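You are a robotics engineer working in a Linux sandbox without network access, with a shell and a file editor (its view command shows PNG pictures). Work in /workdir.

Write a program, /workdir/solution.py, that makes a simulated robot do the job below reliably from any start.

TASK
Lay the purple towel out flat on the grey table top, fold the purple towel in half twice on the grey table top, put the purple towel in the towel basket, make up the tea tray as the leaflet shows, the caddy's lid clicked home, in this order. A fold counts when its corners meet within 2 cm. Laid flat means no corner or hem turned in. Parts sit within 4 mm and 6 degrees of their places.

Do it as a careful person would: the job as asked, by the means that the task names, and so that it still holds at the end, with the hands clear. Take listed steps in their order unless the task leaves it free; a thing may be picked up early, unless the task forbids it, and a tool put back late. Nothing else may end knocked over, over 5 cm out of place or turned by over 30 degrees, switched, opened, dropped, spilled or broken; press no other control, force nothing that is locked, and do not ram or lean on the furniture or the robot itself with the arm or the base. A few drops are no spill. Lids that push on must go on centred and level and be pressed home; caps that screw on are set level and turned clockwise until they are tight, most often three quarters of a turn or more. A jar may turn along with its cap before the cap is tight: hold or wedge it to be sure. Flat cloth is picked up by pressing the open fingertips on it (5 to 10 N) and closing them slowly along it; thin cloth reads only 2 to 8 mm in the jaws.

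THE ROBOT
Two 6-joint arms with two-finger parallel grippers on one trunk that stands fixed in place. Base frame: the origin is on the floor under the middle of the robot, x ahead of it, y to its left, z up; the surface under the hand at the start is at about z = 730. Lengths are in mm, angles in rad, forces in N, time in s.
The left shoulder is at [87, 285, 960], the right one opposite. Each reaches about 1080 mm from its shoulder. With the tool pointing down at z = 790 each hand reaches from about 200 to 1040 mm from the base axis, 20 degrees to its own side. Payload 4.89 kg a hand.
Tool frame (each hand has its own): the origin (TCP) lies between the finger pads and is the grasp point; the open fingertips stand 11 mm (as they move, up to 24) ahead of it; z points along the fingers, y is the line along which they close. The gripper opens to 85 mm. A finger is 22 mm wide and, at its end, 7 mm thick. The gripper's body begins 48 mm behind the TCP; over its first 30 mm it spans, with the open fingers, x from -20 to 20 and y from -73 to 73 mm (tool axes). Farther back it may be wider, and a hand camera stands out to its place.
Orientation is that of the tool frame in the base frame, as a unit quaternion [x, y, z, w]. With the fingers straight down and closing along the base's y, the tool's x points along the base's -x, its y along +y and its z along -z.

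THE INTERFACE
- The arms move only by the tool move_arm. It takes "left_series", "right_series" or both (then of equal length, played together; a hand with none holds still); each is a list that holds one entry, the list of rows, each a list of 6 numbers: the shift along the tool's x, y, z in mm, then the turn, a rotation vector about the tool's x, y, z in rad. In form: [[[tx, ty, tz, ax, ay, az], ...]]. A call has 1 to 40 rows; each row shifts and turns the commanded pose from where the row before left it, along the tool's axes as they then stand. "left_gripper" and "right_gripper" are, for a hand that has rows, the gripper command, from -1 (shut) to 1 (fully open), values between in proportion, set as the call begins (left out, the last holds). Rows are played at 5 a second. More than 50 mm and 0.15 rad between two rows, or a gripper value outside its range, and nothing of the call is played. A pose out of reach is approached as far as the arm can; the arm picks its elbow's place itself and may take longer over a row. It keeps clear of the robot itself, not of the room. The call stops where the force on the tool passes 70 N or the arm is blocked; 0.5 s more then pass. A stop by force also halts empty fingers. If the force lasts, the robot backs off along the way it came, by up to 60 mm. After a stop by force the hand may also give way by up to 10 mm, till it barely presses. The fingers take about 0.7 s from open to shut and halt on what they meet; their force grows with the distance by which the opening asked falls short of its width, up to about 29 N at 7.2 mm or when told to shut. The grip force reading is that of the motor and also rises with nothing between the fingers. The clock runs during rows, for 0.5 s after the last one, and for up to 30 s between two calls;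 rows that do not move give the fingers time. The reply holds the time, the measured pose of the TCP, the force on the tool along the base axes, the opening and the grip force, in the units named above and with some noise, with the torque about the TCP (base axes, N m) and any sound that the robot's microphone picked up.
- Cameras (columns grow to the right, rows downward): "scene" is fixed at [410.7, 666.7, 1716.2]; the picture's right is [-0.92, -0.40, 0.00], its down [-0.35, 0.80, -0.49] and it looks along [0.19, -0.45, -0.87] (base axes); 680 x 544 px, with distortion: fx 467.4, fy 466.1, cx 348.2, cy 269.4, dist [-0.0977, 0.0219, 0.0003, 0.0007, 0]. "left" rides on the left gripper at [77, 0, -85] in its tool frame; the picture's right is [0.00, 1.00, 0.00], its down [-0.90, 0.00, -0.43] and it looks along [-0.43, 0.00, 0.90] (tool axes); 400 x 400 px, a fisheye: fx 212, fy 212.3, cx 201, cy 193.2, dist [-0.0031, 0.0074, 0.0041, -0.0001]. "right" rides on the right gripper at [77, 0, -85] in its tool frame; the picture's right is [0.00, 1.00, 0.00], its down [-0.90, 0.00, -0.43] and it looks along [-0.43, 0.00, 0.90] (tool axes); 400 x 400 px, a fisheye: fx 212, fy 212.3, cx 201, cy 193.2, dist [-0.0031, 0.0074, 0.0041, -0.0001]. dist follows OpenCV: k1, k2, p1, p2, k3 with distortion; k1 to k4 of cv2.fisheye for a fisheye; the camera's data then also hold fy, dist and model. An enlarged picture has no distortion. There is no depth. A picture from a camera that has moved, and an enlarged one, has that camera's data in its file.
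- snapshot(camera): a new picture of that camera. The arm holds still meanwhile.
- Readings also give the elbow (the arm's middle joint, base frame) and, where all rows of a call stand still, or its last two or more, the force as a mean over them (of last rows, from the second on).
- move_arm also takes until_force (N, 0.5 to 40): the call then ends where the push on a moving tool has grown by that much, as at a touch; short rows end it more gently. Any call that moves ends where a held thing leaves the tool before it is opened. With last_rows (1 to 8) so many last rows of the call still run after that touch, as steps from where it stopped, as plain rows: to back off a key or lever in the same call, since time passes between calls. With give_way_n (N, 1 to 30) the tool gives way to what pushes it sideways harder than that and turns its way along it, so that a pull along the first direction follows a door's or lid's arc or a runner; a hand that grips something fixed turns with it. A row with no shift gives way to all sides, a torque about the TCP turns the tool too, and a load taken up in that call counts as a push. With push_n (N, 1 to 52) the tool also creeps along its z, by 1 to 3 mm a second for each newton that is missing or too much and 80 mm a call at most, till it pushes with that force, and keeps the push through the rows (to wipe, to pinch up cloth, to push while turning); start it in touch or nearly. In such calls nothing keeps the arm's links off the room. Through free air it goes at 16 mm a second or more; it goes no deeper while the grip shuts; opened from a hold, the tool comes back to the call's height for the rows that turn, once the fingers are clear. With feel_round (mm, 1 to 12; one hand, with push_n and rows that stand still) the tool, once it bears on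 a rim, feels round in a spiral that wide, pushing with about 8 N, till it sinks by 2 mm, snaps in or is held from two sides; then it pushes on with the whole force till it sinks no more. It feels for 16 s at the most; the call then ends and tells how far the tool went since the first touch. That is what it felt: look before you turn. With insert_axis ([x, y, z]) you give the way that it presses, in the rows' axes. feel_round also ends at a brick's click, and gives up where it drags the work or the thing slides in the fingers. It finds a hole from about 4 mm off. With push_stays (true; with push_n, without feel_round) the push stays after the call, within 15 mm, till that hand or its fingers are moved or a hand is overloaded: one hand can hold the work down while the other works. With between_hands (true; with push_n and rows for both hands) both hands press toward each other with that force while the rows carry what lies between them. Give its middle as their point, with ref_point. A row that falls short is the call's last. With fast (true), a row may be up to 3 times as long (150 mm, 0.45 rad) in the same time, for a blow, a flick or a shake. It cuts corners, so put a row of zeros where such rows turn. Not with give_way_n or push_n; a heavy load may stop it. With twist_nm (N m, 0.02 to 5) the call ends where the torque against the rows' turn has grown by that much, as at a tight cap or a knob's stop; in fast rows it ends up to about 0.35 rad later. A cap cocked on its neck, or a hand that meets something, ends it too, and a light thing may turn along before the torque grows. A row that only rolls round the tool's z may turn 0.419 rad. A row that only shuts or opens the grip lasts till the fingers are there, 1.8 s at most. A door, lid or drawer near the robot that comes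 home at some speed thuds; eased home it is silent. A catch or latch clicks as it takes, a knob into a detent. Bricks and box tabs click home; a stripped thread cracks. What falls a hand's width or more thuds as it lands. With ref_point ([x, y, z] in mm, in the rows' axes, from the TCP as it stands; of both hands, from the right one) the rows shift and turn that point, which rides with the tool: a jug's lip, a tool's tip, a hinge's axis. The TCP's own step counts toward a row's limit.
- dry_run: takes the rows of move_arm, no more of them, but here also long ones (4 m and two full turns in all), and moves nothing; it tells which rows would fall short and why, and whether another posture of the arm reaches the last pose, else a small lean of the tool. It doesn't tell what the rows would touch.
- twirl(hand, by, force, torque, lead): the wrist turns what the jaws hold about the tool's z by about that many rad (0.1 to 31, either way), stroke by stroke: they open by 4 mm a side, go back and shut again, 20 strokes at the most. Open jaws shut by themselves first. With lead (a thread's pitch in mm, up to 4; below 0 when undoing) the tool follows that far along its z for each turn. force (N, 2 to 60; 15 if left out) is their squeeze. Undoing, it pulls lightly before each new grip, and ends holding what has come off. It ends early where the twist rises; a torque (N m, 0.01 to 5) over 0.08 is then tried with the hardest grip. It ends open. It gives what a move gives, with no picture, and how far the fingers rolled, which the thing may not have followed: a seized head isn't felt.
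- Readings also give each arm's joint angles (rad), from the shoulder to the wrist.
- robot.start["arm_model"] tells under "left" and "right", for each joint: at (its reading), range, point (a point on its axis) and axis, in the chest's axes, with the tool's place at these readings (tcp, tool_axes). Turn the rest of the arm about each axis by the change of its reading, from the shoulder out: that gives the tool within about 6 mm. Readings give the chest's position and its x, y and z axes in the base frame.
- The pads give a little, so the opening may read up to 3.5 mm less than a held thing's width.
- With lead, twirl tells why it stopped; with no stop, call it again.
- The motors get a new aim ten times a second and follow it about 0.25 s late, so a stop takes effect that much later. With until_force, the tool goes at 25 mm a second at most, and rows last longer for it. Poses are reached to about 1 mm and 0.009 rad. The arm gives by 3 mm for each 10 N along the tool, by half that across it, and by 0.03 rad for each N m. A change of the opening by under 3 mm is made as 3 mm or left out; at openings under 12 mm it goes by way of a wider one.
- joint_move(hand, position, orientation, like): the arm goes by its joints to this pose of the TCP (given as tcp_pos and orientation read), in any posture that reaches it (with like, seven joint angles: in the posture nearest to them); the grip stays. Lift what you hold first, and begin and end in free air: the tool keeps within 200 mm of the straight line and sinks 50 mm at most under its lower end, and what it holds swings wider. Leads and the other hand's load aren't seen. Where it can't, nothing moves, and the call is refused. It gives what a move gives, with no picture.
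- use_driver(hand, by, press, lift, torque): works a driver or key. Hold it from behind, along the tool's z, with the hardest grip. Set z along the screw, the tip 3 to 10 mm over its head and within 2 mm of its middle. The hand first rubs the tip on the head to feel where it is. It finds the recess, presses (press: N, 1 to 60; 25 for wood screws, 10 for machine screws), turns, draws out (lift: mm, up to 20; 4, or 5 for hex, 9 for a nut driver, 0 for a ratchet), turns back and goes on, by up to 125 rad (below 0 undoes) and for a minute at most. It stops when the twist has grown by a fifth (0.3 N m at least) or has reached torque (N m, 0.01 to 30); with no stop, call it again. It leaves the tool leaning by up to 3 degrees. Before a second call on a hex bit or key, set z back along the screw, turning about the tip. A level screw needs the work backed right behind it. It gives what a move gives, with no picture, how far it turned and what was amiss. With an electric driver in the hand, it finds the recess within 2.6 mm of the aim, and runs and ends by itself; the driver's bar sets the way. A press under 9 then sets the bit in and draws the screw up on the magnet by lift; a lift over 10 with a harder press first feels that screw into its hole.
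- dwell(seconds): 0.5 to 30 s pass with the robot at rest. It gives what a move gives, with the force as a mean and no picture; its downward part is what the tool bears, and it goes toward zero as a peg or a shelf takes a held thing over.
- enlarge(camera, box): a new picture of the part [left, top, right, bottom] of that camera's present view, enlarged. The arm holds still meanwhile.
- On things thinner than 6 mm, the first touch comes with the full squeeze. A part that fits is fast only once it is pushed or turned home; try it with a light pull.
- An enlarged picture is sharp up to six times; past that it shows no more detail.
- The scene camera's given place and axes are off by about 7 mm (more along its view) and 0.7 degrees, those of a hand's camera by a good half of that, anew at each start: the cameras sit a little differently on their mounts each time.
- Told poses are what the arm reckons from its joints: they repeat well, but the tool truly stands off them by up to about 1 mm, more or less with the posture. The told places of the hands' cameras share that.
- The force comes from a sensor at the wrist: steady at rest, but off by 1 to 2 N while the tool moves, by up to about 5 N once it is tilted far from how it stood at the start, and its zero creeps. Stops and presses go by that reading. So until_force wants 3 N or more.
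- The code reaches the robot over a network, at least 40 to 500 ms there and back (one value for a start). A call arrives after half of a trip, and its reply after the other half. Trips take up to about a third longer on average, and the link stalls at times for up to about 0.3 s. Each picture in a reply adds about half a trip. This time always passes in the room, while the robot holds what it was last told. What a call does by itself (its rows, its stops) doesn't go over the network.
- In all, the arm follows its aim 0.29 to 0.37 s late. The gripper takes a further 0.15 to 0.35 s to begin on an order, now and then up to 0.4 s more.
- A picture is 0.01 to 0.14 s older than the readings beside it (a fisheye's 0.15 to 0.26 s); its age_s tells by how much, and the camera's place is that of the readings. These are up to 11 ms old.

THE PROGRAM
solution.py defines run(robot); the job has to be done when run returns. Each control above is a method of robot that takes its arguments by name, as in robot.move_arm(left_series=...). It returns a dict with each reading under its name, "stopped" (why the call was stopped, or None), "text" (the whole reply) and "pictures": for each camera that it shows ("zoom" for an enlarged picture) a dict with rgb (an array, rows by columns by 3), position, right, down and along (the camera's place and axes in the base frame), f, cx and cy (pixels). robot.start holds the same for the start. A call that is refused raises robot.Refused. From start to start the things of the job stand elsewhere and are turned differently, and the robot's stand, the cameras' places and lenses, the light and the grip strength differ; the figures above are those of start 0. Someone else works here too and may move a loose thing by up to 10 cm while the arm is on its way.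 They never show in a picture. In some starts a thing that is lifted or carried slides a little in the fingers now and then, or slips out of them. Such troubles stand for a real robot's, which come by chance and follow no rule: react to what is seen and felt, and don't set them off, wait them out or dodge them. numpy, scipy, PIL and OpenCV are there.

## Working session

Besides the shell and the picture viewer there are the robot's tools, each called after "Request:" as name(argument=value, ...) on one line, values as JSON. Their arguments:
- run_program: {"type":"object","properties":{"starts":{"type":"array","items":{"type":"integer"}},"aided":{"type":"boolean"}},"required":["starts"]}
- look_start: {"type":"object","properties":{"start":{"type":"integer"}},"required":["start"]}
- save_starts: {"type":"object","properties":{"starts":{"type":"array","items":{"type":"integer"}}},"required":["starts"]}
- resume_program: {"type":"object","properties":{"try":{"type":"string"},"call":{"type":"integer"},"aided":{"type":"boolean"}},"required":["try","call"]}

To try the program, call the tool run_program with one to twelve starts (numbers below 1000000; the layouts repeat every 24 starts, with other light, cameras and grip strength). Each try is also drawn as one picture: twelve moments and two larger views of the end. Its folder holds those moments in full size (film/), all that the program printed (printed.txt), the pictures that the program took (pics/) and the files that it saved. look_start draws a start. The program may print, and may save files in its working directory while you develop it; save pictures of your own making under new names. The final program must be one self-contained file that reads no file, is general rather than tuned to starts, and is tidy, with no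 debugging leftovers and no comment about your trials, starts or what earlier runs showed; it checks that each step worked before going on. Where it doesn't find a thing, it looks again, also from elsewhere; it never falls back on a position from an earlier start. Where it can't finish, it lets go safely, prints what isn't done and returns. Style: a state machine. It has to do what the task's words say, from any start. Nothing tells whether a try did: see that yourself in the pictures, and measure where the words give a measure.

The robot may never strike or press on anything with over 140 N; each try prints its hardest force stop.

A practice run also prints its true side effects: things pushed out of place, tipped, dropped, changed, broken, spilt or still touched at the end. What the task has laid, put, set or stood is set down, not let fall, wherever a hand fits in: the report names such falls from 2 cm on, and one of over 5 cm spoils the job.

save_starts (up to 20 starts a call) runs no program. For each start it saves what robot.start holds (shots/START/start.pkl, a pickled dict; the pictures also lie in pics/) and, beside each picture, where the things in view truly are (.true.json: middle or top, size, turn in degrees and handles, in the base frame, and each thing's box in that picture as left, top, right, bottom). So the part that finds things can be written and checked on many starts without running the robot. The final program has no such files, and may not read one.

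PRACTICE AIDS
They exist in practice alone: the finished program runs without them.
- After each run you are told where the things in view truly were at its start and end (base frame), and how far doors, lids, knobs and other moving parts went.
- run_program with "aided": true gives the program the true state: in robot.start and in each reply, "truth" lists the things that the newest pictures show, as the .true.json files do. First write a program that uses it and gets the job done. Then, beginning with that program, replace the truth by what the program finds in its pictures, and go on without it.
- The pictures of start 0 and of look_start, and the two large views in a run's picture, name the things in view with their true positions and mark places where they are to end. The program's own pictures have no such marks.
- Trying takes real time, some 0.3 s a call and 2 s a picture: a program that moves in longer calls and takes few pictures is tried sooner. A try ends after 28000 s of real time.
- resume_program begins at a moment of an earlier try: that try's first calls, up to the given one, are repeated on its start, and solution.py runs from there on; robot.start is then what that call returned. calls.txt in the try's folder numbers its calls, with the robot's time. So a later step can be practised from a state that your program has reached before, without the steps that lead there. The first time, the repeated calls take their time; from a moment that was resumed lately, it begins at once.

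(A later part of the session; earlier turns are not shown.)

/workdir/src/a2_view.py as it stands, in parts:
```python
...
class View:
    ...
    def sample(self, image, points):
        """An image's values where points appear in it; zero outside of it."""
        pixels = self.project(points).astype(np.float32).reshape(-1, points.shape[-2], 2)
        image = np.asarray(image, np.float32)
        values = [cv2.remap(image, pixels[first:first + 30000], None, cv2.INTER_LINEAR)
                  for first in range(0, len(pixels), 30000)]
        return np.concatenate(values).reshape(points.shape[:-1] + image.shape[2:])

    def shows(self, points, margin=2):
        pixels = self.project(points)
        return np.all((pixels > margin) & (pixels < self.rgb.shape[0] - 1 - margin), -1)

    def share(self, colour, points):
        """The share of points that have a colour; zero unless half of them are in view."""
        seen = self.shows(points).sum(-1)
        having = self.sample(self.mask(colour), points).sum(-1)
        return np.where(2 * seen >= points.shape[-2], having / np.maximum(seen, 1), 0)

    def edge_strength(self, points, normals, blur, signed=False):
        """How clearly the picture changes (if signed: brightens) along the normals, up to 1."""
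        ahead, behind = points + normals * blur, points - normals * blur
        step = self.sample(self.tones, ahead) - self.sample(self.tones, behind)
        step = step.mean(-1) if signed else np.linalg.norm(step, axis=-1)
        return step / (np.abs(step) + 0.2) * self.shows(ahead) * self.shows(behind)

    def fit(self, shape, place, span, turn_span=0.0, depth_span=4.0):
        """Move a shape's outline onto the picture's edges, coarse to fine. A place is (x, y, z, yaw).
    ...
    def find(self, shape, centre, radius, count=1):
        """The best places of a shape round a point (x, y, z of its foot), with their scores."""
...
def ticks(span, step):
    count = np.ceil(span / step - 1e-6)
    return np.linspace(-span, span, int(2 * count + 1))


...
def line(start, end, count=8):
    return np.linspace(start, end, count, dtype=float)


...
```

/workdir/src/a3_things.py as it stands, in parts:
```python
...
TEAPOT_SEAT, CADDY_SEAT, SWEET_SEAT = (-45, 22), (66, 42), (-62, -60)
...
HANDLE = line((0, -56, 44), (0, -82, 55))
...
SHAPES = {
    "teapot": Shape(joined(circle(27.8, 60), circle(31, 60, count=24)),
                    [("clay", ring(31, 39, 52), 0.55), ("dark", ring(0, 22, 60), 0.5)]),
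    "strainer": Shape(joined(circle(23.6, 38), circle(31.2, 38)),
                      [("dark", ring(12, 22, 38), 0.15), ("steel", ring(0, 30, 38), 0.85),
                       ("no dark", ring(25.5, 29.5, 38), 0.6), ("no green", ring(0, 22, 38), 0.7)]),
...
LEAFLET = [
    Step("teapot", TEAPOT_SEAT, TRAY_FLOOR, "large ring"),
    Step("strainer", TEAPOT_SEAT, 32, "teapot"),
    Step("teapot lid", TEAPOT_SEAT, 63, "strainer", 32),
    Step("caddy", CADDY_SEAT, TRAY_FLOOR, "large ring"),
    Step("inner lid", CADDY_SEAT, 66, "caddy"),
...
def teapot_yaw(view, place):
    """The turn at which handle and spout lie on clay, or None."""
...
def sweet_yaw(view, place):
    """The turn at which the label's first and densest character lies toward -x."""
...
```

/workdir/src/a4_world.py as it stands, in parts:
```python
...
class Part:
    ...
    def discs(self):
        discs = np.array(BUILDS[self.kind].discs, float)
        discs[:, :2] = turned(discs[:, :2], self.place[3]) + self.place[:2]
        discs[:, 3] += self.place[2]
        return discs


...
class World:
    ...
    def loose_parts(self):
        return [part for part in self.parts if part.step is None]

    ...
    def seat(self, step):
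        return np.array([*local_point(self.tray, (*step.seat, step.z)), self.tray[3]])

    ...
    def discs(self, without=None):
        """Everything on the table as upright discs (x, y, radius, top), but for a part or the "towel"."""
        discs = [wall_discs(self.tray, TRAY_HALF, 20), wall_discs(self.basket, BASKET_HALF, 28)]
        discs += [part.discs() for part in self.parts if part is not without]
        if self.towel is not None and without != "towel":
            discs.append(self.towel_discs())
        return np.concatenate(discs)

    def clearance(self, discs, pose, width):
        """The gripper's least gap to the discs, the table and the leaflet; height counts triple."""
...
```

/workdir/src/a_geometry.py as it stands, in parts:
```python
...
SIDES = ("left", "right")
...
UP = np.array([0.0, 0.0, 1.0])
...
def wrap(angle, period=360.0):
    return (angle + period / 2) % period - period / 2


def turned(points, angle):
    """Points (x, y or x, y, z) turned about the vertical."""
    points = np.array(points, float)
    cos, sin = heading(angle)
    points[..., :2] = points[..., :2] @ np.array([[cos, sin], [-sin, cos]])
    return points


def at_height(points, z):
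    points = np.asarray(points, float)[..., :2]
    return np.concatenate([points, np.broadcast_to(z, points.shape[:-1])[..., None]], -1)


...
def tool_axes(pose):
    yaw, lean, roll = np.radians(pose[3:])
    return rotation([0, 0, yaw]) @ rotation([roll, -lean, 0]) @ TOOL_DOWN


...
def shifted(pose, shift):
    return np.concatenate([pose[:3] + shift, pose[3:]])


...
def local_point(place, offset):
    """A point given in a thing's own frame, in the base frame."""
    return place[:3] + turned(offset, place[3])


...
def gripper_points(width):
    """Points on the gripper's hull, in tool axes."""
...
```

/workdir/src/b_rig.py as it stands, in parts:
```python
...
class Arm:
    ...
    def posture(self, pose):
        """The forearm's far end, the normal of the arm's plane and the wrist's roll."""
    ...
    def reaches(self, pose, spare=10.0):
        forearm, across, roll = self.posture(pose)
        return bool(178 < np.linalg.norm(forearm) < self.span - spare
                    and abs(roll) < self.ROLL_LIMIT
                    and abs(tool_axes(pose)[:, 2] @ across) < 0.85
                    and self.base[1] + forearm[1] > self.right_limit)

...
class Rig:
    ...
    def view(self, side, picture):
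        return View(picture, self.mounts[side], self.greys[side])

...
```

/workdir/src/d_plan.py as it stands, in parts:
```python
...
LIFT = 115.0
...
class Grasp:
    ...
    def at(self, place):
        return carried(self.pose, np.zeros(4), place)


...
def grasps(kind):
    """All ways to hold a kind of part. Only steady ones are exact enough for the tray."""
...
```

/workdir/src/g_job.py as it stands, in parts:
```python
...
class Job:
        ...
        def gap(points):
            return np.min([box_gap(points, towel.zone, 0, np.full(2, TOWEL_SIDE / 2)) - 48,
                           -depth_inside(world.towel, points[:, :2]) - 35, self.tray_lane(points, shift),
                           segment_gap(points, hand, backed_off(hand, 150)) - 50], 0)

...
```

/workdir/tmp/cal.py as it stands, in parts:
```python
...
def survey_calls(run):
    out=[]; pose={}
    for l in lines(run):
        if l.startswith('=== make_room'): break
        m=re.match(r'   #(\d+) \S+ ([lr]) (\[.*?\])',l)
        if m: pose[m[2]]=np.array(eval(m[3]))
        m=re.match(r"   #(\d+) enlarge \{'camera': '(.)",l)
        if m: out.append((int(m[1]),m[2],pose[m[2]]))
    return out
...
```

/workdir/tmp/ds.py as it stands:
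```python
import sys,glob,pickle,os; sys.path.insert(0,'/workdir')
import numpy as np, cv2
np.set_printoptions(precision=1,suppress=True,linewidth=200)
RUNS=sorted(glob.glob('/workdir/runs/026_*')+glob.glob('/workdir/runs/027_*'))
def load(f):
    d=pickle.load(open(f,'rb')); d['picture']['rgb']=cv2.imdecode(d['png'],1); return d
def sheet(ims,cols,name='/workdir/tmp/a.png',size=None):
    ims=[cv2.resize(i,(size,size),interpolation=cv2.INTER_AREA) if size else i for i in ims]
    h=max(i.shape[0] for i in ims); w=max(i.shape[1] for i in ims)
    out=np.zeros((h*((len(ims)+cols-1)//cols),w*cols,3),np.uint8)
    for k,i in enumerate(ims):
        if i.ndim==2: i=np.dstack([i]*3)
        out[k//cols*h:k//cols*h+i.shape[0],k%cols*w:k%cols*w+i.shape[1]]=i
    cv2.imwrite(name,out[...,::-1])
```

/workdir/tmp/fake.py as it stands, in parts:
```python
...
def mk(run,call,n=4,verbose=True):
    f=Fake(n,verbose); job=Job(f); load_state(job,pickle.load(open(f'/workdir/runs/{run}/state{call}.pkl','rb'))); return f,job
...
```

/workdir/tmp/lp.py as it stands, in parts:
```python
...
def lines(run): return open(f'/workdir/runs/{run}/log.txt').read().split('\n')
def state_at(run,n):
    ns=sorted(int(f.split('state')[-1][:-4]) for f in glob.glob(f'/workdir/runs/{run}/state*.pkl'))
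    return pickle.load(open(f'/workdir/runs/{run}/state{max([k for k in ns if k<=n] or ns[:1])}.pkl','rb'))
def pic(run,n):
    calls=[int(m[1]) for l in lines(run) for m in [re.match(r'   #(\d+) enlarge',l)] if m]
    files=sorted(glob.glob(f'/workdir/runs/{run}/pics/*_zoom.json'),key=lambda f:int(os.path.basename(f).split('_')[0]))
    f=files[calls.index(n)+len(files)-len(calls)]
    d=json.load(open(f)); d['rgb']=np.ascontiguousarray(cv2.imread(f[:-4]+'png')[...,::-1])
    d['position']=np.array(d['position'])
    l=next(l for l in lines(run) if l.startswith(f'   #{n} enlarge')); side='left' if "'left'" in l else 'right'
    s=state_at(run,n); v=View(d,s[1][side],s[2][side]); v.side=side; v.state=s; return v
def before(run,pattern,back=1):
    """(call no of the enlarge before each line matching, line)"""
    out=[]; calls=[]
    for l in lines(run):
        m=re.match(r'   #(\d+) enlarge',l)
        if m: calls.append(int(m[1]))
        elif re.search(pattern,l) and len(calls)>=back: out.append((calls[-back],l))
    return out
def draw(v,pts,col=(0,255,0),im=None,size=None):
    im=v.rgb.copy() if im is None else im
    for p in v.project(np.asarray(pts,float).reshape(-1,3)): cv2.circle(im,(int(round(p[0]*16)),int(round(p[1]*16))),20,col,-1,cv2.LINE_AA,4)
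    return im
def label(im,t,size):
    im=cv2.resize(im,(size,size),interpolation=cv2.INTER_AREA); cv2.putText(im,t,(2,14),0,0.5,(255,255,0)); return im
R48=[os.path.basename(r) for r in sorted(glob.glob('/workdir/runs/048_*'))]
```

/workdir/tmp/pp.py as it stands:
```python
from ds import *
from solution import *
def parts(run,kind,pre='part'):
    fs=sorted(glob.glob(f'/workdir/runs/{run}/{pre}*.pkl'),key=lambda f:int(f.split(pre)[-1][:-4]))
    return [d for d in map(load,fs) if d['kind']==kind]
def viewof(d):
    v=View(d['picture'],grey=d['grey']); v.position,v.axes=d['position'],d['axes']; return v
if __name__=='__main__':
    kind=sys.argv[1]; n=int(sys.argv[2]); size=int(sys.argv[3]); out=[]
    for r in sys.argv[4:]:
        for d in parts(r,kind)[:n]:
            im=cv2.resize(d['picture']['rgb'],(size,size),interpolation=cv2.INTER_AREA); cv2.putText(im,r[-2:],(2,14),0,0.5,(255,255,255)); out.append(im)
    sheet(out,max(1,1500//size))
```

View /workdir/tmp/a.png

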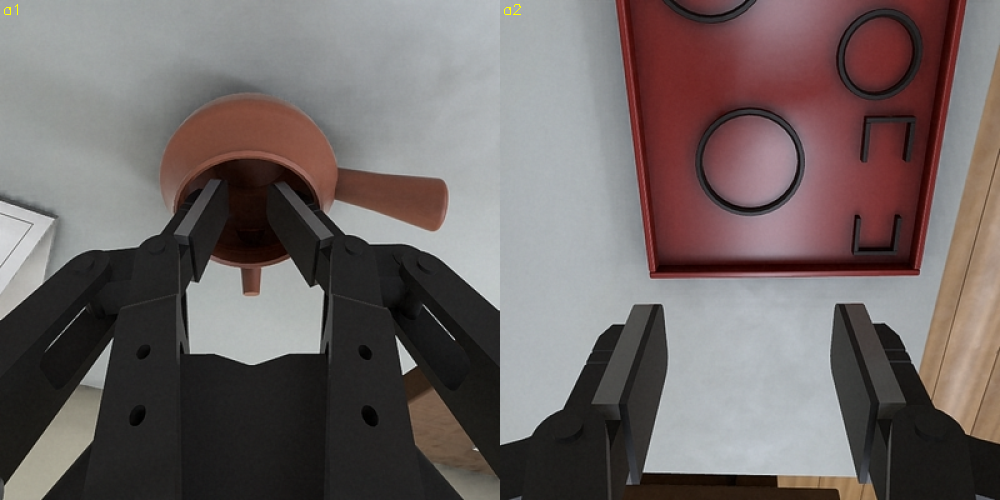

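```bash
cd /workdir && grep STEP runs/049_start0/log.txt | python3 -c "
import sys,re,numpy as np
np.set_printoptions(precision=2,suppress=True)
e=np.zeros(3)
for l in sys.stdin:
    w,d,_=[np.array(eval(x)) for x in re.findall(r'\[.*?\]',l)]
    e+=d; print(w,e)
" | sed -n 7,42p; for k in teapot strainer "teapot lid" caddy "inner lid" "outer lid" cup sweet; do echo -n "$k: "; for f in runs/048_*/log.txt; do grep -E "seated $k [-0-9]" $f | head -$([ "$k" = cup ] && echo 2 || echo 1) | awk '{printf "%.1f ", $NF}'; done; echo; done
```

```text
[-0.23 -0.02  0.  ] [ 0.23  0.12 -0.1 ]
[-0.12 -0.07  0.  ] [ 0.35  0.19 -0.1 ]
[-0.05 -0.03  0.  ] [0.4  0.22 0.  ]
[0.04 0.1  0.  ] [ 0.36  0.12 -0.1 ]
[-0.01  0.14  0.  ] [ 0.37 -0.02  0.  ]
[-0.07  0.04  0.  ] [-0.26  0.24  0.  ]
[0.27 0.03 0.  ] [-0.53  0.21  0.  ]
[-0.22 -0.28  0.  ] [-0.31  0.49  0.  ]
[-0.14  0.07  0.  ] [-0.17  0.42  0.  ]
[-0.3  -0.06  0.  ] [0.13 0.48 0.  ]
[-0.05  0.16  0.  ] [0.18 0.32 0.  ]
[0.06 0.11 0.  ] [0.12 0.21 0.  ]
[-0.52 -0.1   0.  ] [0.64 0.31 0.  ]
[0.63 1.19 0.  ] [ 0.31 -0.08 -0.1 ]
[-1.01  1.21  0.  ] [ 0.62  0.31 -0.2 ]
[1.08 0.63 0.  ] [-0.06  0.58 -0.1 ]
[ 0.21 -0.25  0.  ] [ 0.73  0.23 -0.2 ]
[1.17 1.57 0.  ] [ 0.17  0.66 -0.1 ]
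[3.6  2.63 0.  ] [-0.13 -0.07 -0.09]
[ 0.71 -2.42  0.  ] [ 0.36 -0.15  0.01]
[-0.01  1.31  0.  ] [-0.13 -0.16  0.01]
[-2.58  0.79  0.  ] [ 0.15 -0.05  0.21]
[0.86 1.39 0.  ] [ 0.19  0.46 -0.19]
[-2.37 -1.32  0.  ] [0.66 0.38 0.01]
[0.4 0.  0. ] [0.26 0.38 0.01]
[0.4 0.  0. ] [-0.14  0.38  0.01]
[0.4 0.  0. ] [ 0.26  0.08 -0.19]
[0.4 0.  0. ] [-0.14  0.08 -0.19]
[0.4 0.  0. ] [ 1.06  0.48 -0.29]
[0.4 0.  0. ] [ 0.56  0.48 -0.19]
[0 0 6] [0.35 0.48 0.11]
[0 0 6] [0.24 0.38 0.21]
[0 0 6] [0.33 0.68 0.21]
[0 0 6] [ 0.32  0.48 -0.39]
[0 0 6] [ 0.41  0.58 -0.39]
[0 0 6] [ 0.2   0.48 -0.39]
teapot: 5.3 -0.3 5.5 6.7 5.3 1.0 6.0 5.4 4.8 0.6 5.7 0.6 
strainer: 4.6 2.3 2.0 1.5 1.5 3.4 5.9 4.7 3.1 2.4 2.7 3.5 
teapot lid: 0.2 0.4 0.3 -0.1 -0.0 -0.4 -0.2 -0.0 -0.3 -0.3 0.3 -0.0 
caddy: 0.5 6.0 4.7 5.0 -0.2 4.5 3.5 0.8 -0.1 3.5 0.1 0.1 
inner lid: 0.7 -0.2 -0.3 0.6 0.6 0.0 0.0 1.0 -0.1 -0.6 -0.2 -0.3 
outer lid: 1.2 1.7 14.2 2.1 1.5 12.9 1.7 1.7 1.3 13.0 16.2 13.2 
cup: 1.0 1.1 0.4 0.1 5.0 0.5 -0.7 0.3 4.8 0.4 -0.6 -6.5 0.3 -0.1 0.1 4.7 0.0 0.3 0.7 5.9 0.3 0.7 -4.9 
sweet: 0.3 6.6 0.4 3.6 6.7 7.2 0.0 -0.8 
```

```bash
cd /workdir && cat tmp/fake.py; grep -E "^===|TROUBLE|relay|park " runs/048_start83/log.txt | tail -16 | cut -c1-170
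```

```text
from ds import *
from solution import *
import solution, time
class Fake:
    Refused=RuntimeError
    def __init__(s,n=4,verbose=True):
        s.start=pickle.load(open(f'/workdir/shots/{n}/start.pkl','rb')); s.r={k:v for k,v in s.start.items() if k!='pictures'}; s.r['text']=''; s.r['stopped']=None; s.verbose=verbose; s.w=5
    def move_arm(s,**k):
        for h in SIDES:
            if h+'_series' in k:
                p=np.array(s.r[h+'_tcp_pos'],float); R=Rotation.from_quat(s.r[h+'_orientation'])
                for row in k[h+'_series'][0]:
                    assert np.linalg.norm(row[:3])<=50 and np.linalg.norm(row[3:])<=0.15,row
                    p=p+R.apply(row[:3]); R=R*Rotation.from_rotvec(row[3:])
                s.r[h+'_tcp_pos']=p; s.r[h+'_orientation']=R.as_quat()
                if h+'_gripper' in k: s.r[h+'_grip_width']=max(s.w,(k[h+'_gripper']+1)*42.5)
                if s.verbose: print('  ',h[0],pose_from(p,R.as_matrix()),len(k[h+'_series'][0]),round(s.r[h+'_grip_width']),{a:b for a,b in k.items() if not a.endswith(('series','gripper'))})
        return dict(s.r)
def mk(run,call,n=4,verbose=True):
    f=Fake(n,verbose); job=Job(f); load_state(job,pickle.load(open(f'/workdir/runs/{run}/state{call}.pkl','rb'))); return f,job
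if __name__=='__main__':
    for V in (dict(splay=45),dict(hem=True,splay=45,press=0)):
        solution.TUNES.clear(); solution.TUNES.update(V)
        f,job=mk('040_start64',151,16); print('spread',V); job.towel.spread()
    f,job=mk('040_start64',179,16); print('fold2'); job.towel.fold_second(job.corners)
    f,job=mk('040_start64',199,16); T=job.towel; T.last_held=[job.corners[0]]; print('turn'); g=T.turn_pad(job.corners)
    k=g+turned(job.corners-job.corners.mean(0),55); print('stow'); T.stow(k)
=== recover call 670 real 2952
=== survey call 670 real 2952
=== return_tray call 691 real 3028
=== assemble call 691 real 3028
  * TROUBLE assemble the sweet cannot be reached
=== recover call 691 real 3044
=== survey call 691 real 3044
=== return_tray call 712 real 3107
=== assemble call 712 real 3107
  * TROUBLE assemble the sweet cannot be reached
=== recover call 712 real 3123
=== survey call 712 real 3123
=== return_tray call 733 real 3187
=== assemble call 733 real 3187
  * TROUBLE assemble the sweet cannot be reached
=== recover call 733 real 3203
```

```bash
cd /workdir/tmp && cat > q1.py <<'EOF'
from fake import *
for run,call in (('048_start83',670),):
    f,job=mk(run,call,int(run[-2:])%24,False); w=job.world; P=job.planner
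    print(w.tray,w.front,[(p.kind,p.place) for p in w.parts])
    part=w.loose_parts()[0]; seat=w.seat(LEAFLET[-1]); discs=w.discs(without=part)
    for side in SIDES:
        for g in grasps('sweet'):
            if g.steady:
                pose=g.at(seat); a=job.rig.arms[side]
                print(side,pose,a.reaches(pose),a.reaches(shifted(pose,UP*LIFT)),round(a.posture(pose)[2]),round(w.clearance(discs,pose,27),1))
                pts=pose[:3]+gripper_points(27)@tool_axes(pose).T
                bes=np.linalg.norm(pts[:,None,:2]-discs[:,:2],axis=-1)-discs[:,2]; gap=np.maximum(bes,3*(pts[:,None,2]-discs[:,3])); i,j=np.unravel_index(gap.argmin(),gap.shape); print('   ',gripper_points(27)[i],discs[j])
EOF
python3 q1.py; grep -E "check |PART" ../runs/048_start83/log.txt | cut -c1-120
```

```text
[585.3 391.2 730.  -84.1] 490.0 [('strainer', array([592.9, 446.8, 762. ,  12.1])), ('caddy', array([628.3, 337.8, 738. ,  52.1])), ('inner lid', array([627.9, 338.2, 796. ,  32.1])), ('teapot', array([592.9, 446. , 738. , -84.1])), ('cup', array([530.2, 377. , 738. ,  12.1])), ('teapot lid', array([593.6, 446.7, 793. ,  12.1])), ('outer lid', array([627.9, 339. , 788. ,  22.1])), ('cup', array([558.8, 310.1, 738. ,   0. ])), ('sweet', array([751.7, 558.1, 730. , 135.7]))]
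left [517.  468.7 770.5 -84.1   0.    0. ] True True -107 -1.6
    [-15.   46.5 -22.2] [592.9 446.8  32.  800. ]
left [517.  468.7 770.5  95.9   0.    0. ] True True 73 -1.6
    [ 15.  -46.5 -22.2] [592.9 446.8  32.  800. ]
right [517.  468.7 770.5 -84.1   0.    0. ] False False -139 -1.6
    [-15.   46.5 -22.2] [592.9 446.8  32.  800. ]
right [517.  468.7 770.5  95.9   0.    0. ] False False 41 -1.6
    [ 15.  -46.5 -22.2] [592.9 446.8  32.  800. ]
PART teapot true off [-1.4 -0.1] z 732.0 yaw 2.0 tilt 6.0 tray err [-0.8 -0.7]
  * check teapot [-3.6 -0.3] 1.83
PART teapot true off [ 0.3 -0.1] z 738.0 yaw -86.0 tilt 0.0 tray err [-3.8  0.3]
  * check teapot [-0.7 -0.6] 86.11
PART teapot true off [-0.9  1.5] z 732.0 yaw 6.0 tilt 5.0 tray err [-3.8  0.3]
  * check teapot [-3.3  0.3] 6.36
PART teapot true off [ 0.7 -0.9] z 730.0 yaw -83.0 tilt 8.0 tray err [-5.8  2.3]
  * check teapot [-0.6  2.6] 81.69
PART teapot true off [-0.   0.1] z 737.0 yaw -8.0 tilt 0.0 tray err [-6.8  5.3]
  * check teapot [-0.5 -0.7] 7.24
PART teapot true off [-1.3  0.3] z 730.0 yaw 3.0 tilt 6.0 tray err [-6.8  5.3]
  * check teapot [-3.3  1. ] 4.54
PART teapot true off [-0.3  0. ] z 738.0 yaw -86.0 tilt 0.0 tray err [-8.8  6.3]
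  * check teapot [-0.7 -0.3] 83.94
PART teapot true off [-0.   0.5] z 738.0 yaw -2.0 tilt 0.0 tray err [-8.8  7.3]
  * check teapot [-0.3  1. ] 0.23
PART strainer true off [ 0.8 -0.1] z 762.0 yaw -111.0 tilt 0.0 tray err [-8.8  7.3]
  * check strainer [ 0.4 -0.2] 0
PART teapot lid true off [ 0.8 -0.1] z 793.0 yaw -64.0 tilt 0.0 tray err [-8.8  7.3]
  * check teapot lid [-0.1  0.3] 0
PART caddy true off [-0.7 -0.8] z 738.0 yaw 44.0 tilt 0.0 tray err [-8.8  7.3]
  * check caddy [-0.4  0.6] 0
PART inner lid true off [ 0.3 -0.8] z 796.0 yaw -73.0 tilt 0.0 tray err [-8.8  7.3]
  * check inner lid [0.6 1. ] 0
PART outer lid true off [1.3 0.2] z 788.0 yaw 162.0 tilt 0.0 tray err [-8.8  7.3]
  * check outer lid [1.7 0.6] 0
PART cup true off [1.2 0.1] z 738.0 yaw -133.0 tilt 0.0 tray err [-8.8  7.3]
  * check cup [ 0.5 -0.3] 0
PART cup true off [0.4 0.2] z 738.0 yaw -94.0 tilt 0.0 tray err [-1.3  1.8]
  * check cup [0.3 0.5] 0
```

```bash
cd /workdir && for f in runs/048_*/log.txt; do grep -m1 -E "\* seat teapot \[" $f | cut -c16-130 | tr '\n' ' '; grep -m1 "in hand teapot \[" $f | sed 's/.*array//' | cut -c1-24 | tr '\n' ' '; grep -m1 -E "seated teapot [-0-9]" $f; done; awk '/\* seat teapot \[/{c++} c==1' runs/048_start83/log.txt | head -24 | cut -c1-150
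```

```text
 [964.7 369.  730.  -47.6] left [973.4 347.9 797.1  22.4   0.  -28. ] [614.2 382.5 738.  -87.3] ([ 0.4, -0.1, -1.9]), 't   * seated teapot 5.34
 [991.6 488.6 730.  -78.3] left [1005.3  470.3  797.1   36.7    0.   -28. ] [640.9 504.5 738.  -83. ] ([ 0.5,  1.1, -0.7]), 't   * seated teapot -0.26
 [ 854.6  498.4  730.  -168. ] left [863.2 477.3 797.1  22.    0.  -28. ] [675.2 375.9 738.  -91.3] ([-0.7,  0.9, -0.3]), 't   * seated teapot 5.54
 [896.7 542.2 730.  -57.7] left [907.2 521.9 797.1  27.3   0.  -28. ] [611.8 432.  738.  -86.3] ([ 0.3,  0.9, -3.3]), 't   * seated teapot 6.74
 [ 894.2  358.4  730.  -170.1] left [896.1 335.7 797.1   4.9   0.  -28. ] [624.4 313.  738.  -94.3] ([ 0. ,  0.6, -2.4]), 't   * seated teapot 5.34
 [ 919.1  402.2  730.  -178.2] left [923.8 379.8 797.1  11.8   0.  -28. ] [639.7 338.9 738.  -99.8] ([ 0. ,  1.3, -1.5]), 't   * seated teapot 1.04
 [963.4 418.1 730.  -94.2] left [971.5 396.8 797.1  20.8   0.  -28. ] [601.3 343.3 738.  -86.4] ([ 0.4,  1. , -3.3]), 't   * seated teapot 6.04
 [ 807.2  437.8  730.  -178.5] left [805.8 415.1 797.1  -3.5   0.  -28. ] [587.4 351.9 738.  -99. ] ([ 0.2,  1.3, -2.4]), 't   * seated teapot 5.44
 [ 914.4  426.4  730.  -174.3] left [920.6 404.4 797.1  15.7   0.  -28. ] [596.8 405.  738.   99.3] ([-0.8,  0.5, -2.4]), 't   * seated teapot 4.84
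 [ 856.2  415.8  730.  -116.2] left [855.7 393.  797.1  -1.2   0.  -28. ] [584.4 380.1 738.  -92.4] ([ 0.6,  0.3, -1.6]), 't   * seated teapot 0.64
 [ 981.7  457.1  730.  -114. ] left [993.5 437.5 797.1  31.    0.  -28. ] [657.9 443.  738.   86. ] ([ 1. ,  1.2, -2.8]), 't   * seated teapot 5.74
 [852.  558.1 730.   53.9] left [839.3 577.  797.1  33.9   0.   28. ] [624.9 460.7 738.  -97.1] ([ 1. , -0.9, -0.6]), 't   * seated teapot 0.64
  * seat teapot [896.7 542.2 730.  -57.7] left [907.2 521.9 797.1  27.3   0.  -28. ] [611.8 432.  738.  -86.3]
   #233 541.9 l [882.1, 570.6, 899.3, 27.4, -0.2, -27.8] F[-0.1, -1.6, 0.0] w25.6 g0.1 j-0   
   #234 enlarge {'camera': 'left', 'box': [146, 79, 324, 257]}
   #235 543.8 l [895.4, 544.3, 845.3, 27.8, 0.2, -28.1] F[0.5, -0.9, 0.7] w25.6 g0.1 j3   
   #236 enlarge {'camera': 'left', 'box': [171, 115, 321, 265]}
   #237 547.1 l [906.7, 521.4, 797.3, 28.2, 0.3, -28.0] F[-0.2, -1.3, 0.7] w25.6 g0.0 j5 {'until_force': 6}  
   #238 548.2 l [907.6, 522.3, 796.8, 28.3, -0.3, -27.8] F[0.2, -1.4, 0.1] w25.6 g0.0 j5   
   #239 549.4 l [906.5, 521.6, 797.0, 27.8, 0.2, -28.1] F[0.4, -1.7, 0.6] w25.6 g0.0 j5   
   #240 551.8 l [906.7, 521.4, 797.4, 27.8, 0.1, -28.0] F[1.2, -2.7, 2.6] w5.7 g21.7 j5   
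   #241 553.0 l [906.7, 522.5, 816.5, 27.8, 0.2, -28.1] F[0.6, -1.9, -2.1] w5.7 g21.6 j5   
  * way [20, 20, 21, 32, 32, 32, 35, 35, 35, 35, 35, 49, 60]
   #242 557.1 l [667.7, 406.6, 858.4, -1.1, -0.1, -28.2] F[0.1, -1.0, -1.7] w5.2 g21.4 j-26   
   #243 enlarge {'camera': 'left', 'box': [150, 164, 340, 354]}
  * in hand teapot [0.  2.2 1.2] 0.0 -1.73 0.3 ('true', array([ 0.3,  0.9, -3.3]), 'tilt', np.float64(1.0))
   #244 enlarge {'camera': 'left', 'box': [220, 59, 356, 195]}
  * socket large ring [-0.2  0.1]
   #245 558.9 l [610.3, 409.4, 858.6, -1.1, 0.0, -28.0] F[0.6, -1.2, -1.7] w5.2 g21.0 j-28   
   #246 560.1 l [611.3, 408.9, 829.4, -1.7, 0.1, -28.0] F[0.3, -1.3, -1.1] w5.2 g21.0 j-29   
   #247 561.2 l [611.5, 410.0, 829.2, -1.1, 0.0, -28.1] F[-0.2, -1.1, -1.0] w5.2 g21.0 j-28   
   #248 562.4 l [610.6, 409.0, 829.2, -1.1, 0.0, -28.1] F[0.3, -1.4, -1.2] w5.2 g20.7 j-28   
   #249 564.8 l [611.3, 409.3, 811.8, -1.7, 0.1, -27.8] F[-0.9, -2.6, -0.4] w5.2 g21.3 j-29 {'until_force': 4} stopped in row 9 (left hand): the force
  * seated teapot 6.74
   #250 566.8 l [611.3, 409.4, 811.9, -1.7, 0.1, -27.8] F[-0.3, -1.6, 0.7] w19.9 g0.1 j-29   
   #251 568.0 l [611.7, 423.4, 838.9, -1.4, -0.2, -27.7] F[0.3, -1.7, -0.2] w19.9 g0.1 j-30   
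```

```bash
cd /workdir/tmp && cat > q2.py <<'EOF'
from lp import *
out=[]
for r in R48:
    for n,l in before(r,'socket brackets')[:1]:
        v=pic(r,n); w=v.state[0]; tray=w['tray']; seat=np.array([*local_point(tray,(*SWEET_SEAT,8)),tray[3]])
        f,sc,dep=v.fit(SHAPES['brackets'],seat,8,0)
        im=cv2.resize(v.rgb,None,fx=1,fy=1); im=draw(v,local_point(f,SHAPES['brackets'].outline[0]),(0,255,0),im)
        out.append(label(im,f'{r[-2:]} {turned(f[:2]-seat[:2],-tray[3])} {sc:.2f} {dep:.1f}',375))
sheet(out,4)
EOF
python3 q2.py
```

```text
(no output)
```

View /workdir/tmp/a.png

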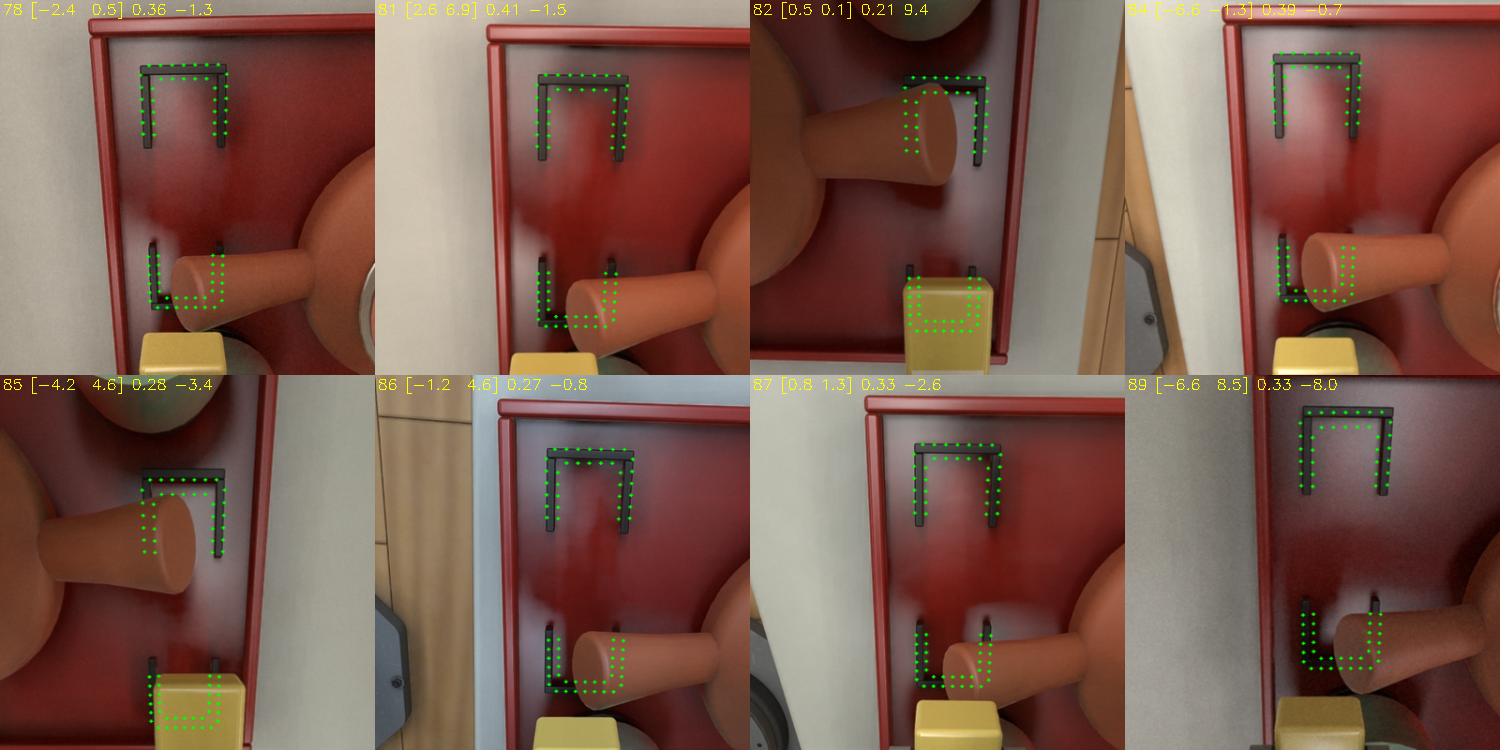

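```bash
cd /workdir/tmp && cat > q3.py <<'EOF'
from lp import *
from pp import parts, viewof
D=[d for r in R48 for d in parts(r,'teapot') if d['true'] is not None and d['found'] is not None and d['true'][4]<1]
print(len(D))
def handle(r0,r1,z0=44,z1=53):
    a=np.concatenate([line((s*r0,-56,z0),(s*r1,-77,z1),10) for s in(-1,1)]); n=np.array([[s,0,0] for s in(-1,1) for _ in range(10)],float); return a,n
def yaw_of(v,place,H,blur=1.0,use=0.5):
    yaws=np.arange(0,360,.5); P=np.array([turned(H[0],y) for y in yaws])+place[:3]; N=np.array([turned(H[1],y) for y in yaws])
    e=v.edge_strength(P,N,blur).reshape(len(yaws),2,-1).mean(-1); sc=np.sqrt(e.prod(-1))
    clay=v.share('clay',np.array([turned(HANDLE,y) for y in yaws])+place[:3]); sc=sc*(use+clay)
    i=sc.argmax(); return yaws[i],sc[i],sc[np.abs(wrap(yaws-yaws[i]))>8].max()
V=[viewof(d) for d in D]
for r0,r1 in ((7.5,10),(8,10.5),(8.5,11),(9,11.5),(9.5,12)):
    R=np.array([(lambda y:(wrap(y[0]-d['true'][3]),y[1],y[2]/y[1]))(yaw_of(v,d['found'],handle(r0,r1))) for d,v in zip(D,V)])
    print(r0,r1,'err mean %.2f sd %.2f max %.1f score %.2f min %.2f second max %.2f'%(R[:,0].mean(),R[:,0].std(),np.abs(R[:,0]).max(),R[:,1].mean(),R[:,1].min(),R[:,2].max()))
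print(np.array([wrap(teapot_yaw(v,d['found'])-d['true'][3]) for d,v in zip(D,V)]))
E=np.array([d['found'][:2]-d['true'][:2] for d in D]); print(E.T)
out=[]
for d,v in list(zip(D,V))[::max(1,len(D)//8)][:8]:
    im=draw(v,local_point(d['true'][:4],handle(8.5,11)[0])); im=draw(v,local_point(d['found'],SHAPES['teapot'].outline[0]),(0,255,255),im); out.append(label(im,str(d['found'][:2]-d['true'][:2]),375))
sheet(out,4)
EOF
python3 q3.py
```

```text
49
7.5 10 err mean 0.33 sd 1.22 max 2.0 score 0.98 min 0.95 second max 0.88
8 10.5 err mean -0.47 sd 0.47 max 1.5 score 1.05 min 0.92 second max 0.79
8.5 11 err mean -0.35 sd 0.38 max 1.0 score 1.14 min 0.98 second max 0.76
9 11.5 err mean -0.28 sd 0.34 max 1.0 score 1.16 min 1.00 second max 0.75
9.5 12 err mean -0.19 sd 0.39 max 1.0 score 1.10 min 0.90 second max 0.77
[ 0.5  0.  -0.3 -0.4 -0.5 -0.2 -0.1 -0.2  0.4 -0.  -0.4 -6.6 -5.8 -3.7 -5.  -5.2 -5.2 -4.6 -5.3 -5.1 -5.7 -6.2 -6.2 -5.7 -5.5 -4.8 -2.8 -6.9 -5.3 -4.3 -5.1 -5.1 -4.5 -5.2 -6.8 -4.3 -5.  -5.5 -6.8
 -5.9 -5.3 -5.6 -5.7 -4.7 -6.  -7.1 -0.3 -3.  -0.9]
[[ 0.9 -0.2 -0.1 -0.4  0.5  0.2  1.  -1.  -0.3  0.9  0.5 -0.4 -0.2  0.5  0.6  0.8  0.8 -0.2  0.6 -0.1 -0.4  0.1 -0.2  0.2  0.4  0.5 -0.2  0.  -0.1 -0.   0.7  0.7  0.   0.4  0.6 -0.5  0.5  0.1  0.1
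   0.2  0.2  0.6  0.8  0.7  0.6 -0.   0.  -0.2 -0.4]
 [ 0.3 -0.6 -1.1  0.7 -0.   0.6  0.6  0.1  0.8 -0.7  0.9  0.8  0.7  0.6  0.2  0.7  1.1  0.7 -0.1  0.2  0.8  0.3  0.5  0.7  0.7 -0.3 -0.1  0.5  0.3  0.2  0.4  0.6  0.1  0.1  0.6  0.7  0.4  0.5  0.2
  -0.  -0.   0.4  0.5  0.7  1.1  0.4 -0.9 -1.2  0.3]]
```

View /workdir/tmp/a.png

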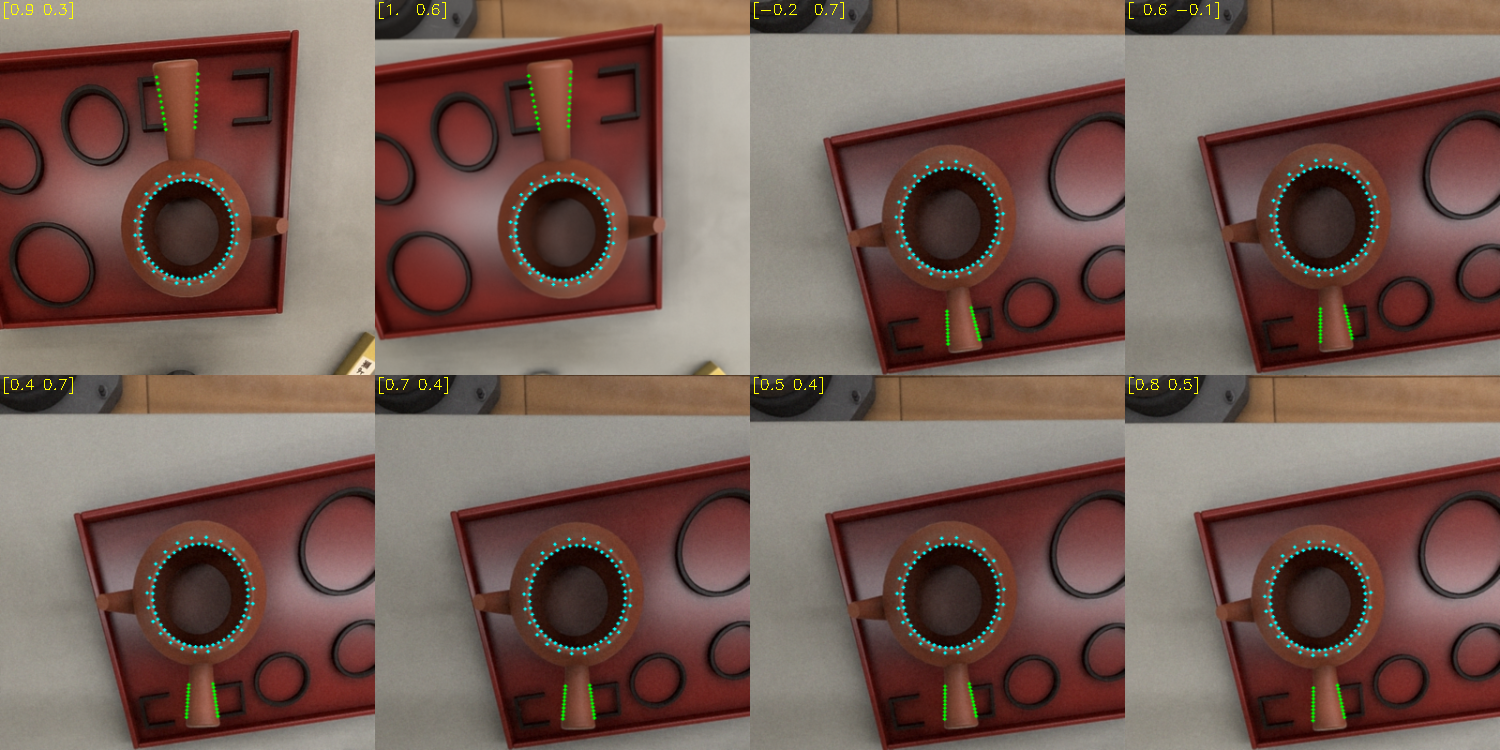

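```bash
cd /workdir/tmp && cat > q4.py <<'EOF'
from lp import *
S=[]
for r in R48:
    L=lines(r); pend=None; cnt=0
    for l in L:
        m=re.match(r'  \* (seat|park|relay) sweet \[(.*?)\]',l)
        if m: pend=np.array(m[2].split(),float); cnt+=1
        m=re.match(r'   #(\d+) enlarge',l)
        if m and pend is not None and cnt<4:
            v=pic(r,int(m[1])); f=v.find(SHAPES['sweet'],pend,16)
            if f: S.append((r,int(m[1]),f[0][0],'near'))
            pend=None
    w=state_at(r,60)[0]; sw=[p for k,p,i in w['parts'] if k=='sweet']
    for l in L:
        if l.startswith('=== make_room'): break
        m=re.match(r'   #(\d+) enlarge',l)
        if m and sw and int(m[1])<30:
            v=pic(r,int(m[1]))
            if v.shows(sw[0][:3]+UP*17,30):
                f=v.find(SHAPES['sweet'],sw[0],16)
                if f: S.append((r,int(m[1]),f[0][0],'far'))
pickle.dump(S,open('sw.pkl','wb')); print(len(S))
EOF
python3 q4.py; cat > q5.py <<'EOF'
from lp import *
S=pickle.load(open('sw.pkl','rb')); out=[]; prof=[]
def ink(v,place):
    g=at_height(np.stack(np.meshgrid(ticks(26,0.5),ticks(7,0.5)),-1),17)
    t=v.sample(v.tones.mean(-1),local_point(place,g))
    return cv2.morphologyEx(t,cv2.MORPH_BLACKHAT,np.ones((29,5),np.uint8)).mean(0),t
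for r,n,p,k in S:
    v=pic(r,n); g=at_height(np.stack(np.meshgrid(ticks(44,0.4),ticks(12,0.4)),-1),17)
    im=v.sample(v.rgb,local_point(p,g))[::-1].astype(np.uint8).copy()
    pr,t=ink(v,p); x=ticks(26,.5); w=pr*(np.abs(x)<21); c=(w@x)/w.sum()
    a,b=pr[(x>-20)&(x<-12)].mean(),pr[(x>12)&(x<20)].mean()
    im=np.pad(im,((14,0),(0,4),(0,0))); cv2.putText(im,f'{r[-2:]} {k} {c:.1f} {a/b:.2f} old {wrap(sweet_yaw(v,p)-p[3]):.0f}',(1,11),0,0.42,(255,255,0)); out.append(im)
sheet(out,6)
EOF
python3 q5.py
```

```text
66
```

View /workdir/tmp/a.png

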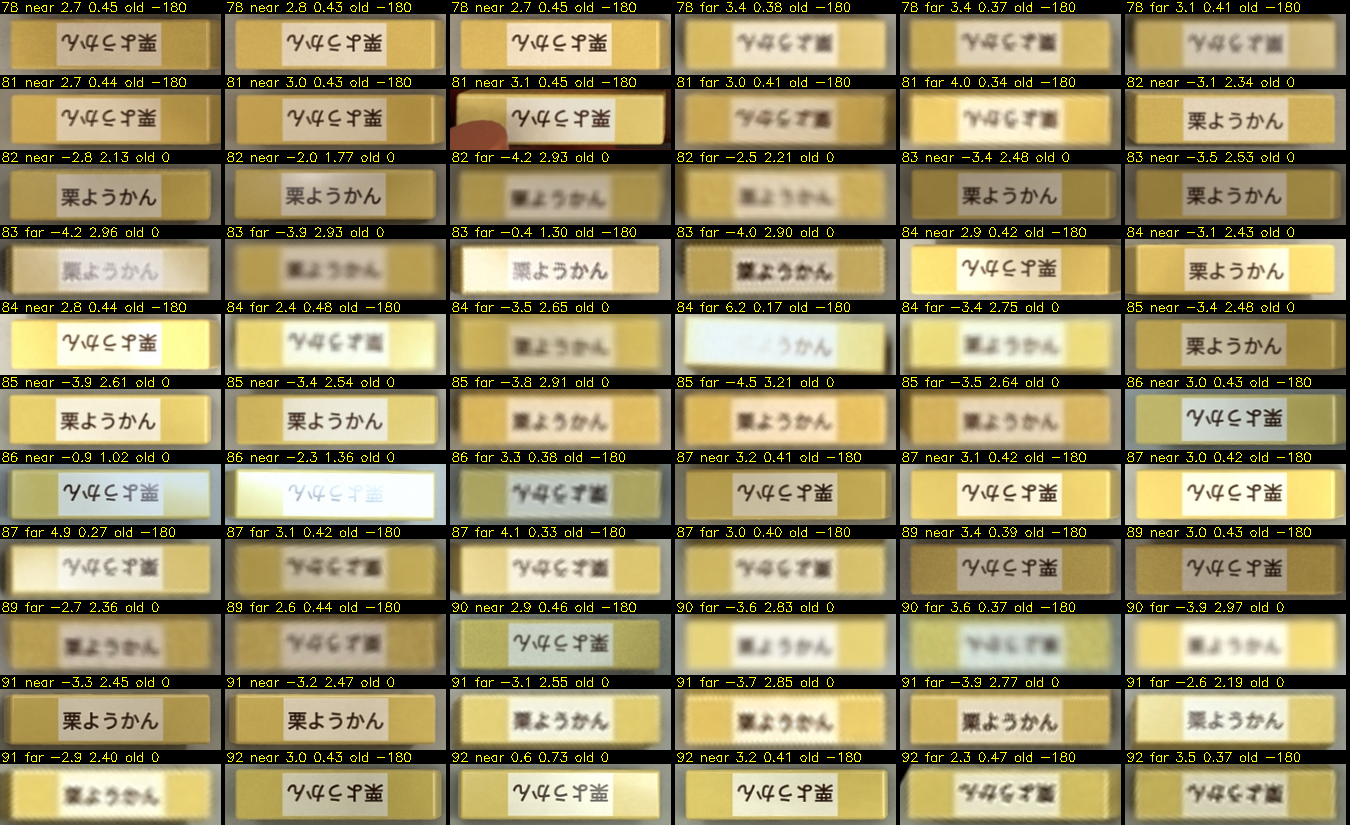

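```bash
cd /workdir/tmp && cat > q5.py <<'EOF'
from lp import *
S=pickle.load(open('sw.pkl','rb')); out=[]
def read(view,place):
    patch=at_height(np.stack(np.meshgrid(np.linspace(-20,-12,17),ticks(7,0.5)),-1),17)
    ends=[view.sample(view.tones.mean(-1),turned(patch,yaw)+place[:3]) for yaw in (place[3],place[3]+180)]
    inks=[end.max(0)-end for end in ends]
    return [i.max() for i in inks],[i.mean()/i.max() for i in inks]
for k,(r,n,p,w) in enumerate(S):
    c,d=read(pic(r,n),p); print(f'{r[-2:]}{w[0]} c {min(c):.2f} {min(c)/max(c):.2f} d {d[0]/d[1]:.2f}',end=' | ' if k%6<5 else '\n')
EOF
python3 q5.py
```

```text
78n c 1.03 0.84 d 0.55 | 78n c 1.06 0.76 d 0.56 | 78n c 1.08 0.76 d 0.56 | 78f c 0.36 0.49 d 0.80 | 78f c 0.37 0.44 d 0.88 | 78f c 0.34 0.58 d 0.79
81n c 0.91 0.72 d 0.56 | 81n c 1.05 0.69 d 0.59 | 81n c 1.26 0.90 d 0.82 | 81f c 0.36 0.43 d 1.00 | 81f c 0.36 0.46 d 0.81 | 82n c 0.91 0.69 d 1.59
82n c 1.08 0.81 d 2.15 | 82n c 0.93 0.90 d 2.30 | 82f c 0.32 0.39 d 1.09 | 82f c 0.30 0.53 d 1.09 | 83n c 0.92 0.68 d 1.73 | 83n c 1.04 0.74 d 1.91
83f c 0.14 0.41 d 1.39 | 83f c 0.32 0.46 d 1.17 | 83f c 0.36 0.73 d 1.79 | 83f c 0.42 0.44 d 1.23 | 84n c 0.87 0.78 d 0.50 | 84n c 0.86 0.76 d 2.01
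84n c 0.83 0.72 d 0.60 | 84f c 0.34 0.64 d 0.73 | 84f c 0.31 0.47 d 1.06 | 84f c 0.07 0.34 d 0.57 | 84f c 0.26 0.41 d 0.89 | 85n c 1.12 0.85 d 1.66
85n c 1.12 0.83 d 1.88 | 85n c 1.00 0.73 d 1.87 | 85f c 0.35 0.42 d 1.13 | 85f c 0.40 0.47 d 1.35 | 85f c 0.37 0.46 d 1.21 | 86n c 0.99 0.69 d 0.57
86n c 0.50 0.37 d 0.36 | 86n c 0.09 0.35 d 0.46 | 86f c 0.43 0.51 d 0.84 | 87n c 1.12 0.71 d 0.61 | 87n c 1.04 0.74 d 0.54 | 87n c 0.98 0.73 d 0.56
87f c 0.30 0.42 d 0.87 | 87f c 0.36 0.43 d 0.99 | 87f c 0.40 0.50 d 0.71 | 87f c 0.34 0.40 d 1.08 | 89n c 0.95 0.60 d 0.67 | 89n c 1.02 0.69 d 0.64
89f c 0.34 0.43 d 0.99 | 89f c 0.32 0.44 d 1.01 | 90n c 0.97 0.91 d 0.51 | 90f c 0.28 0.44 d 1.05 | 90f c 0.29 0.49 d 0.85 | 90f c 0.25 0.44 d 1.17
91n c 1.08 0.68 d 1.58 | 91n c 1.20 0.75 d 1.90 | 91f c 0.47 0.56 d 1.35 | 91f c 0.38 0.43 d 1.09 | 91f c 0.58 0.56 d 1.50 | 91f c 0.43 0.71 d 1.53
91f c 0.34 0.45 d 1.04 | 92n c 1.39 0.77 d 0.55 | 92n c 0.63 0.58 d 0.38 | 92n c 1.27 0.70 d 0.59 | 92f c 0.48 0.51 d 0.95 | 92f c 0.50 0.54 d 0.70
```

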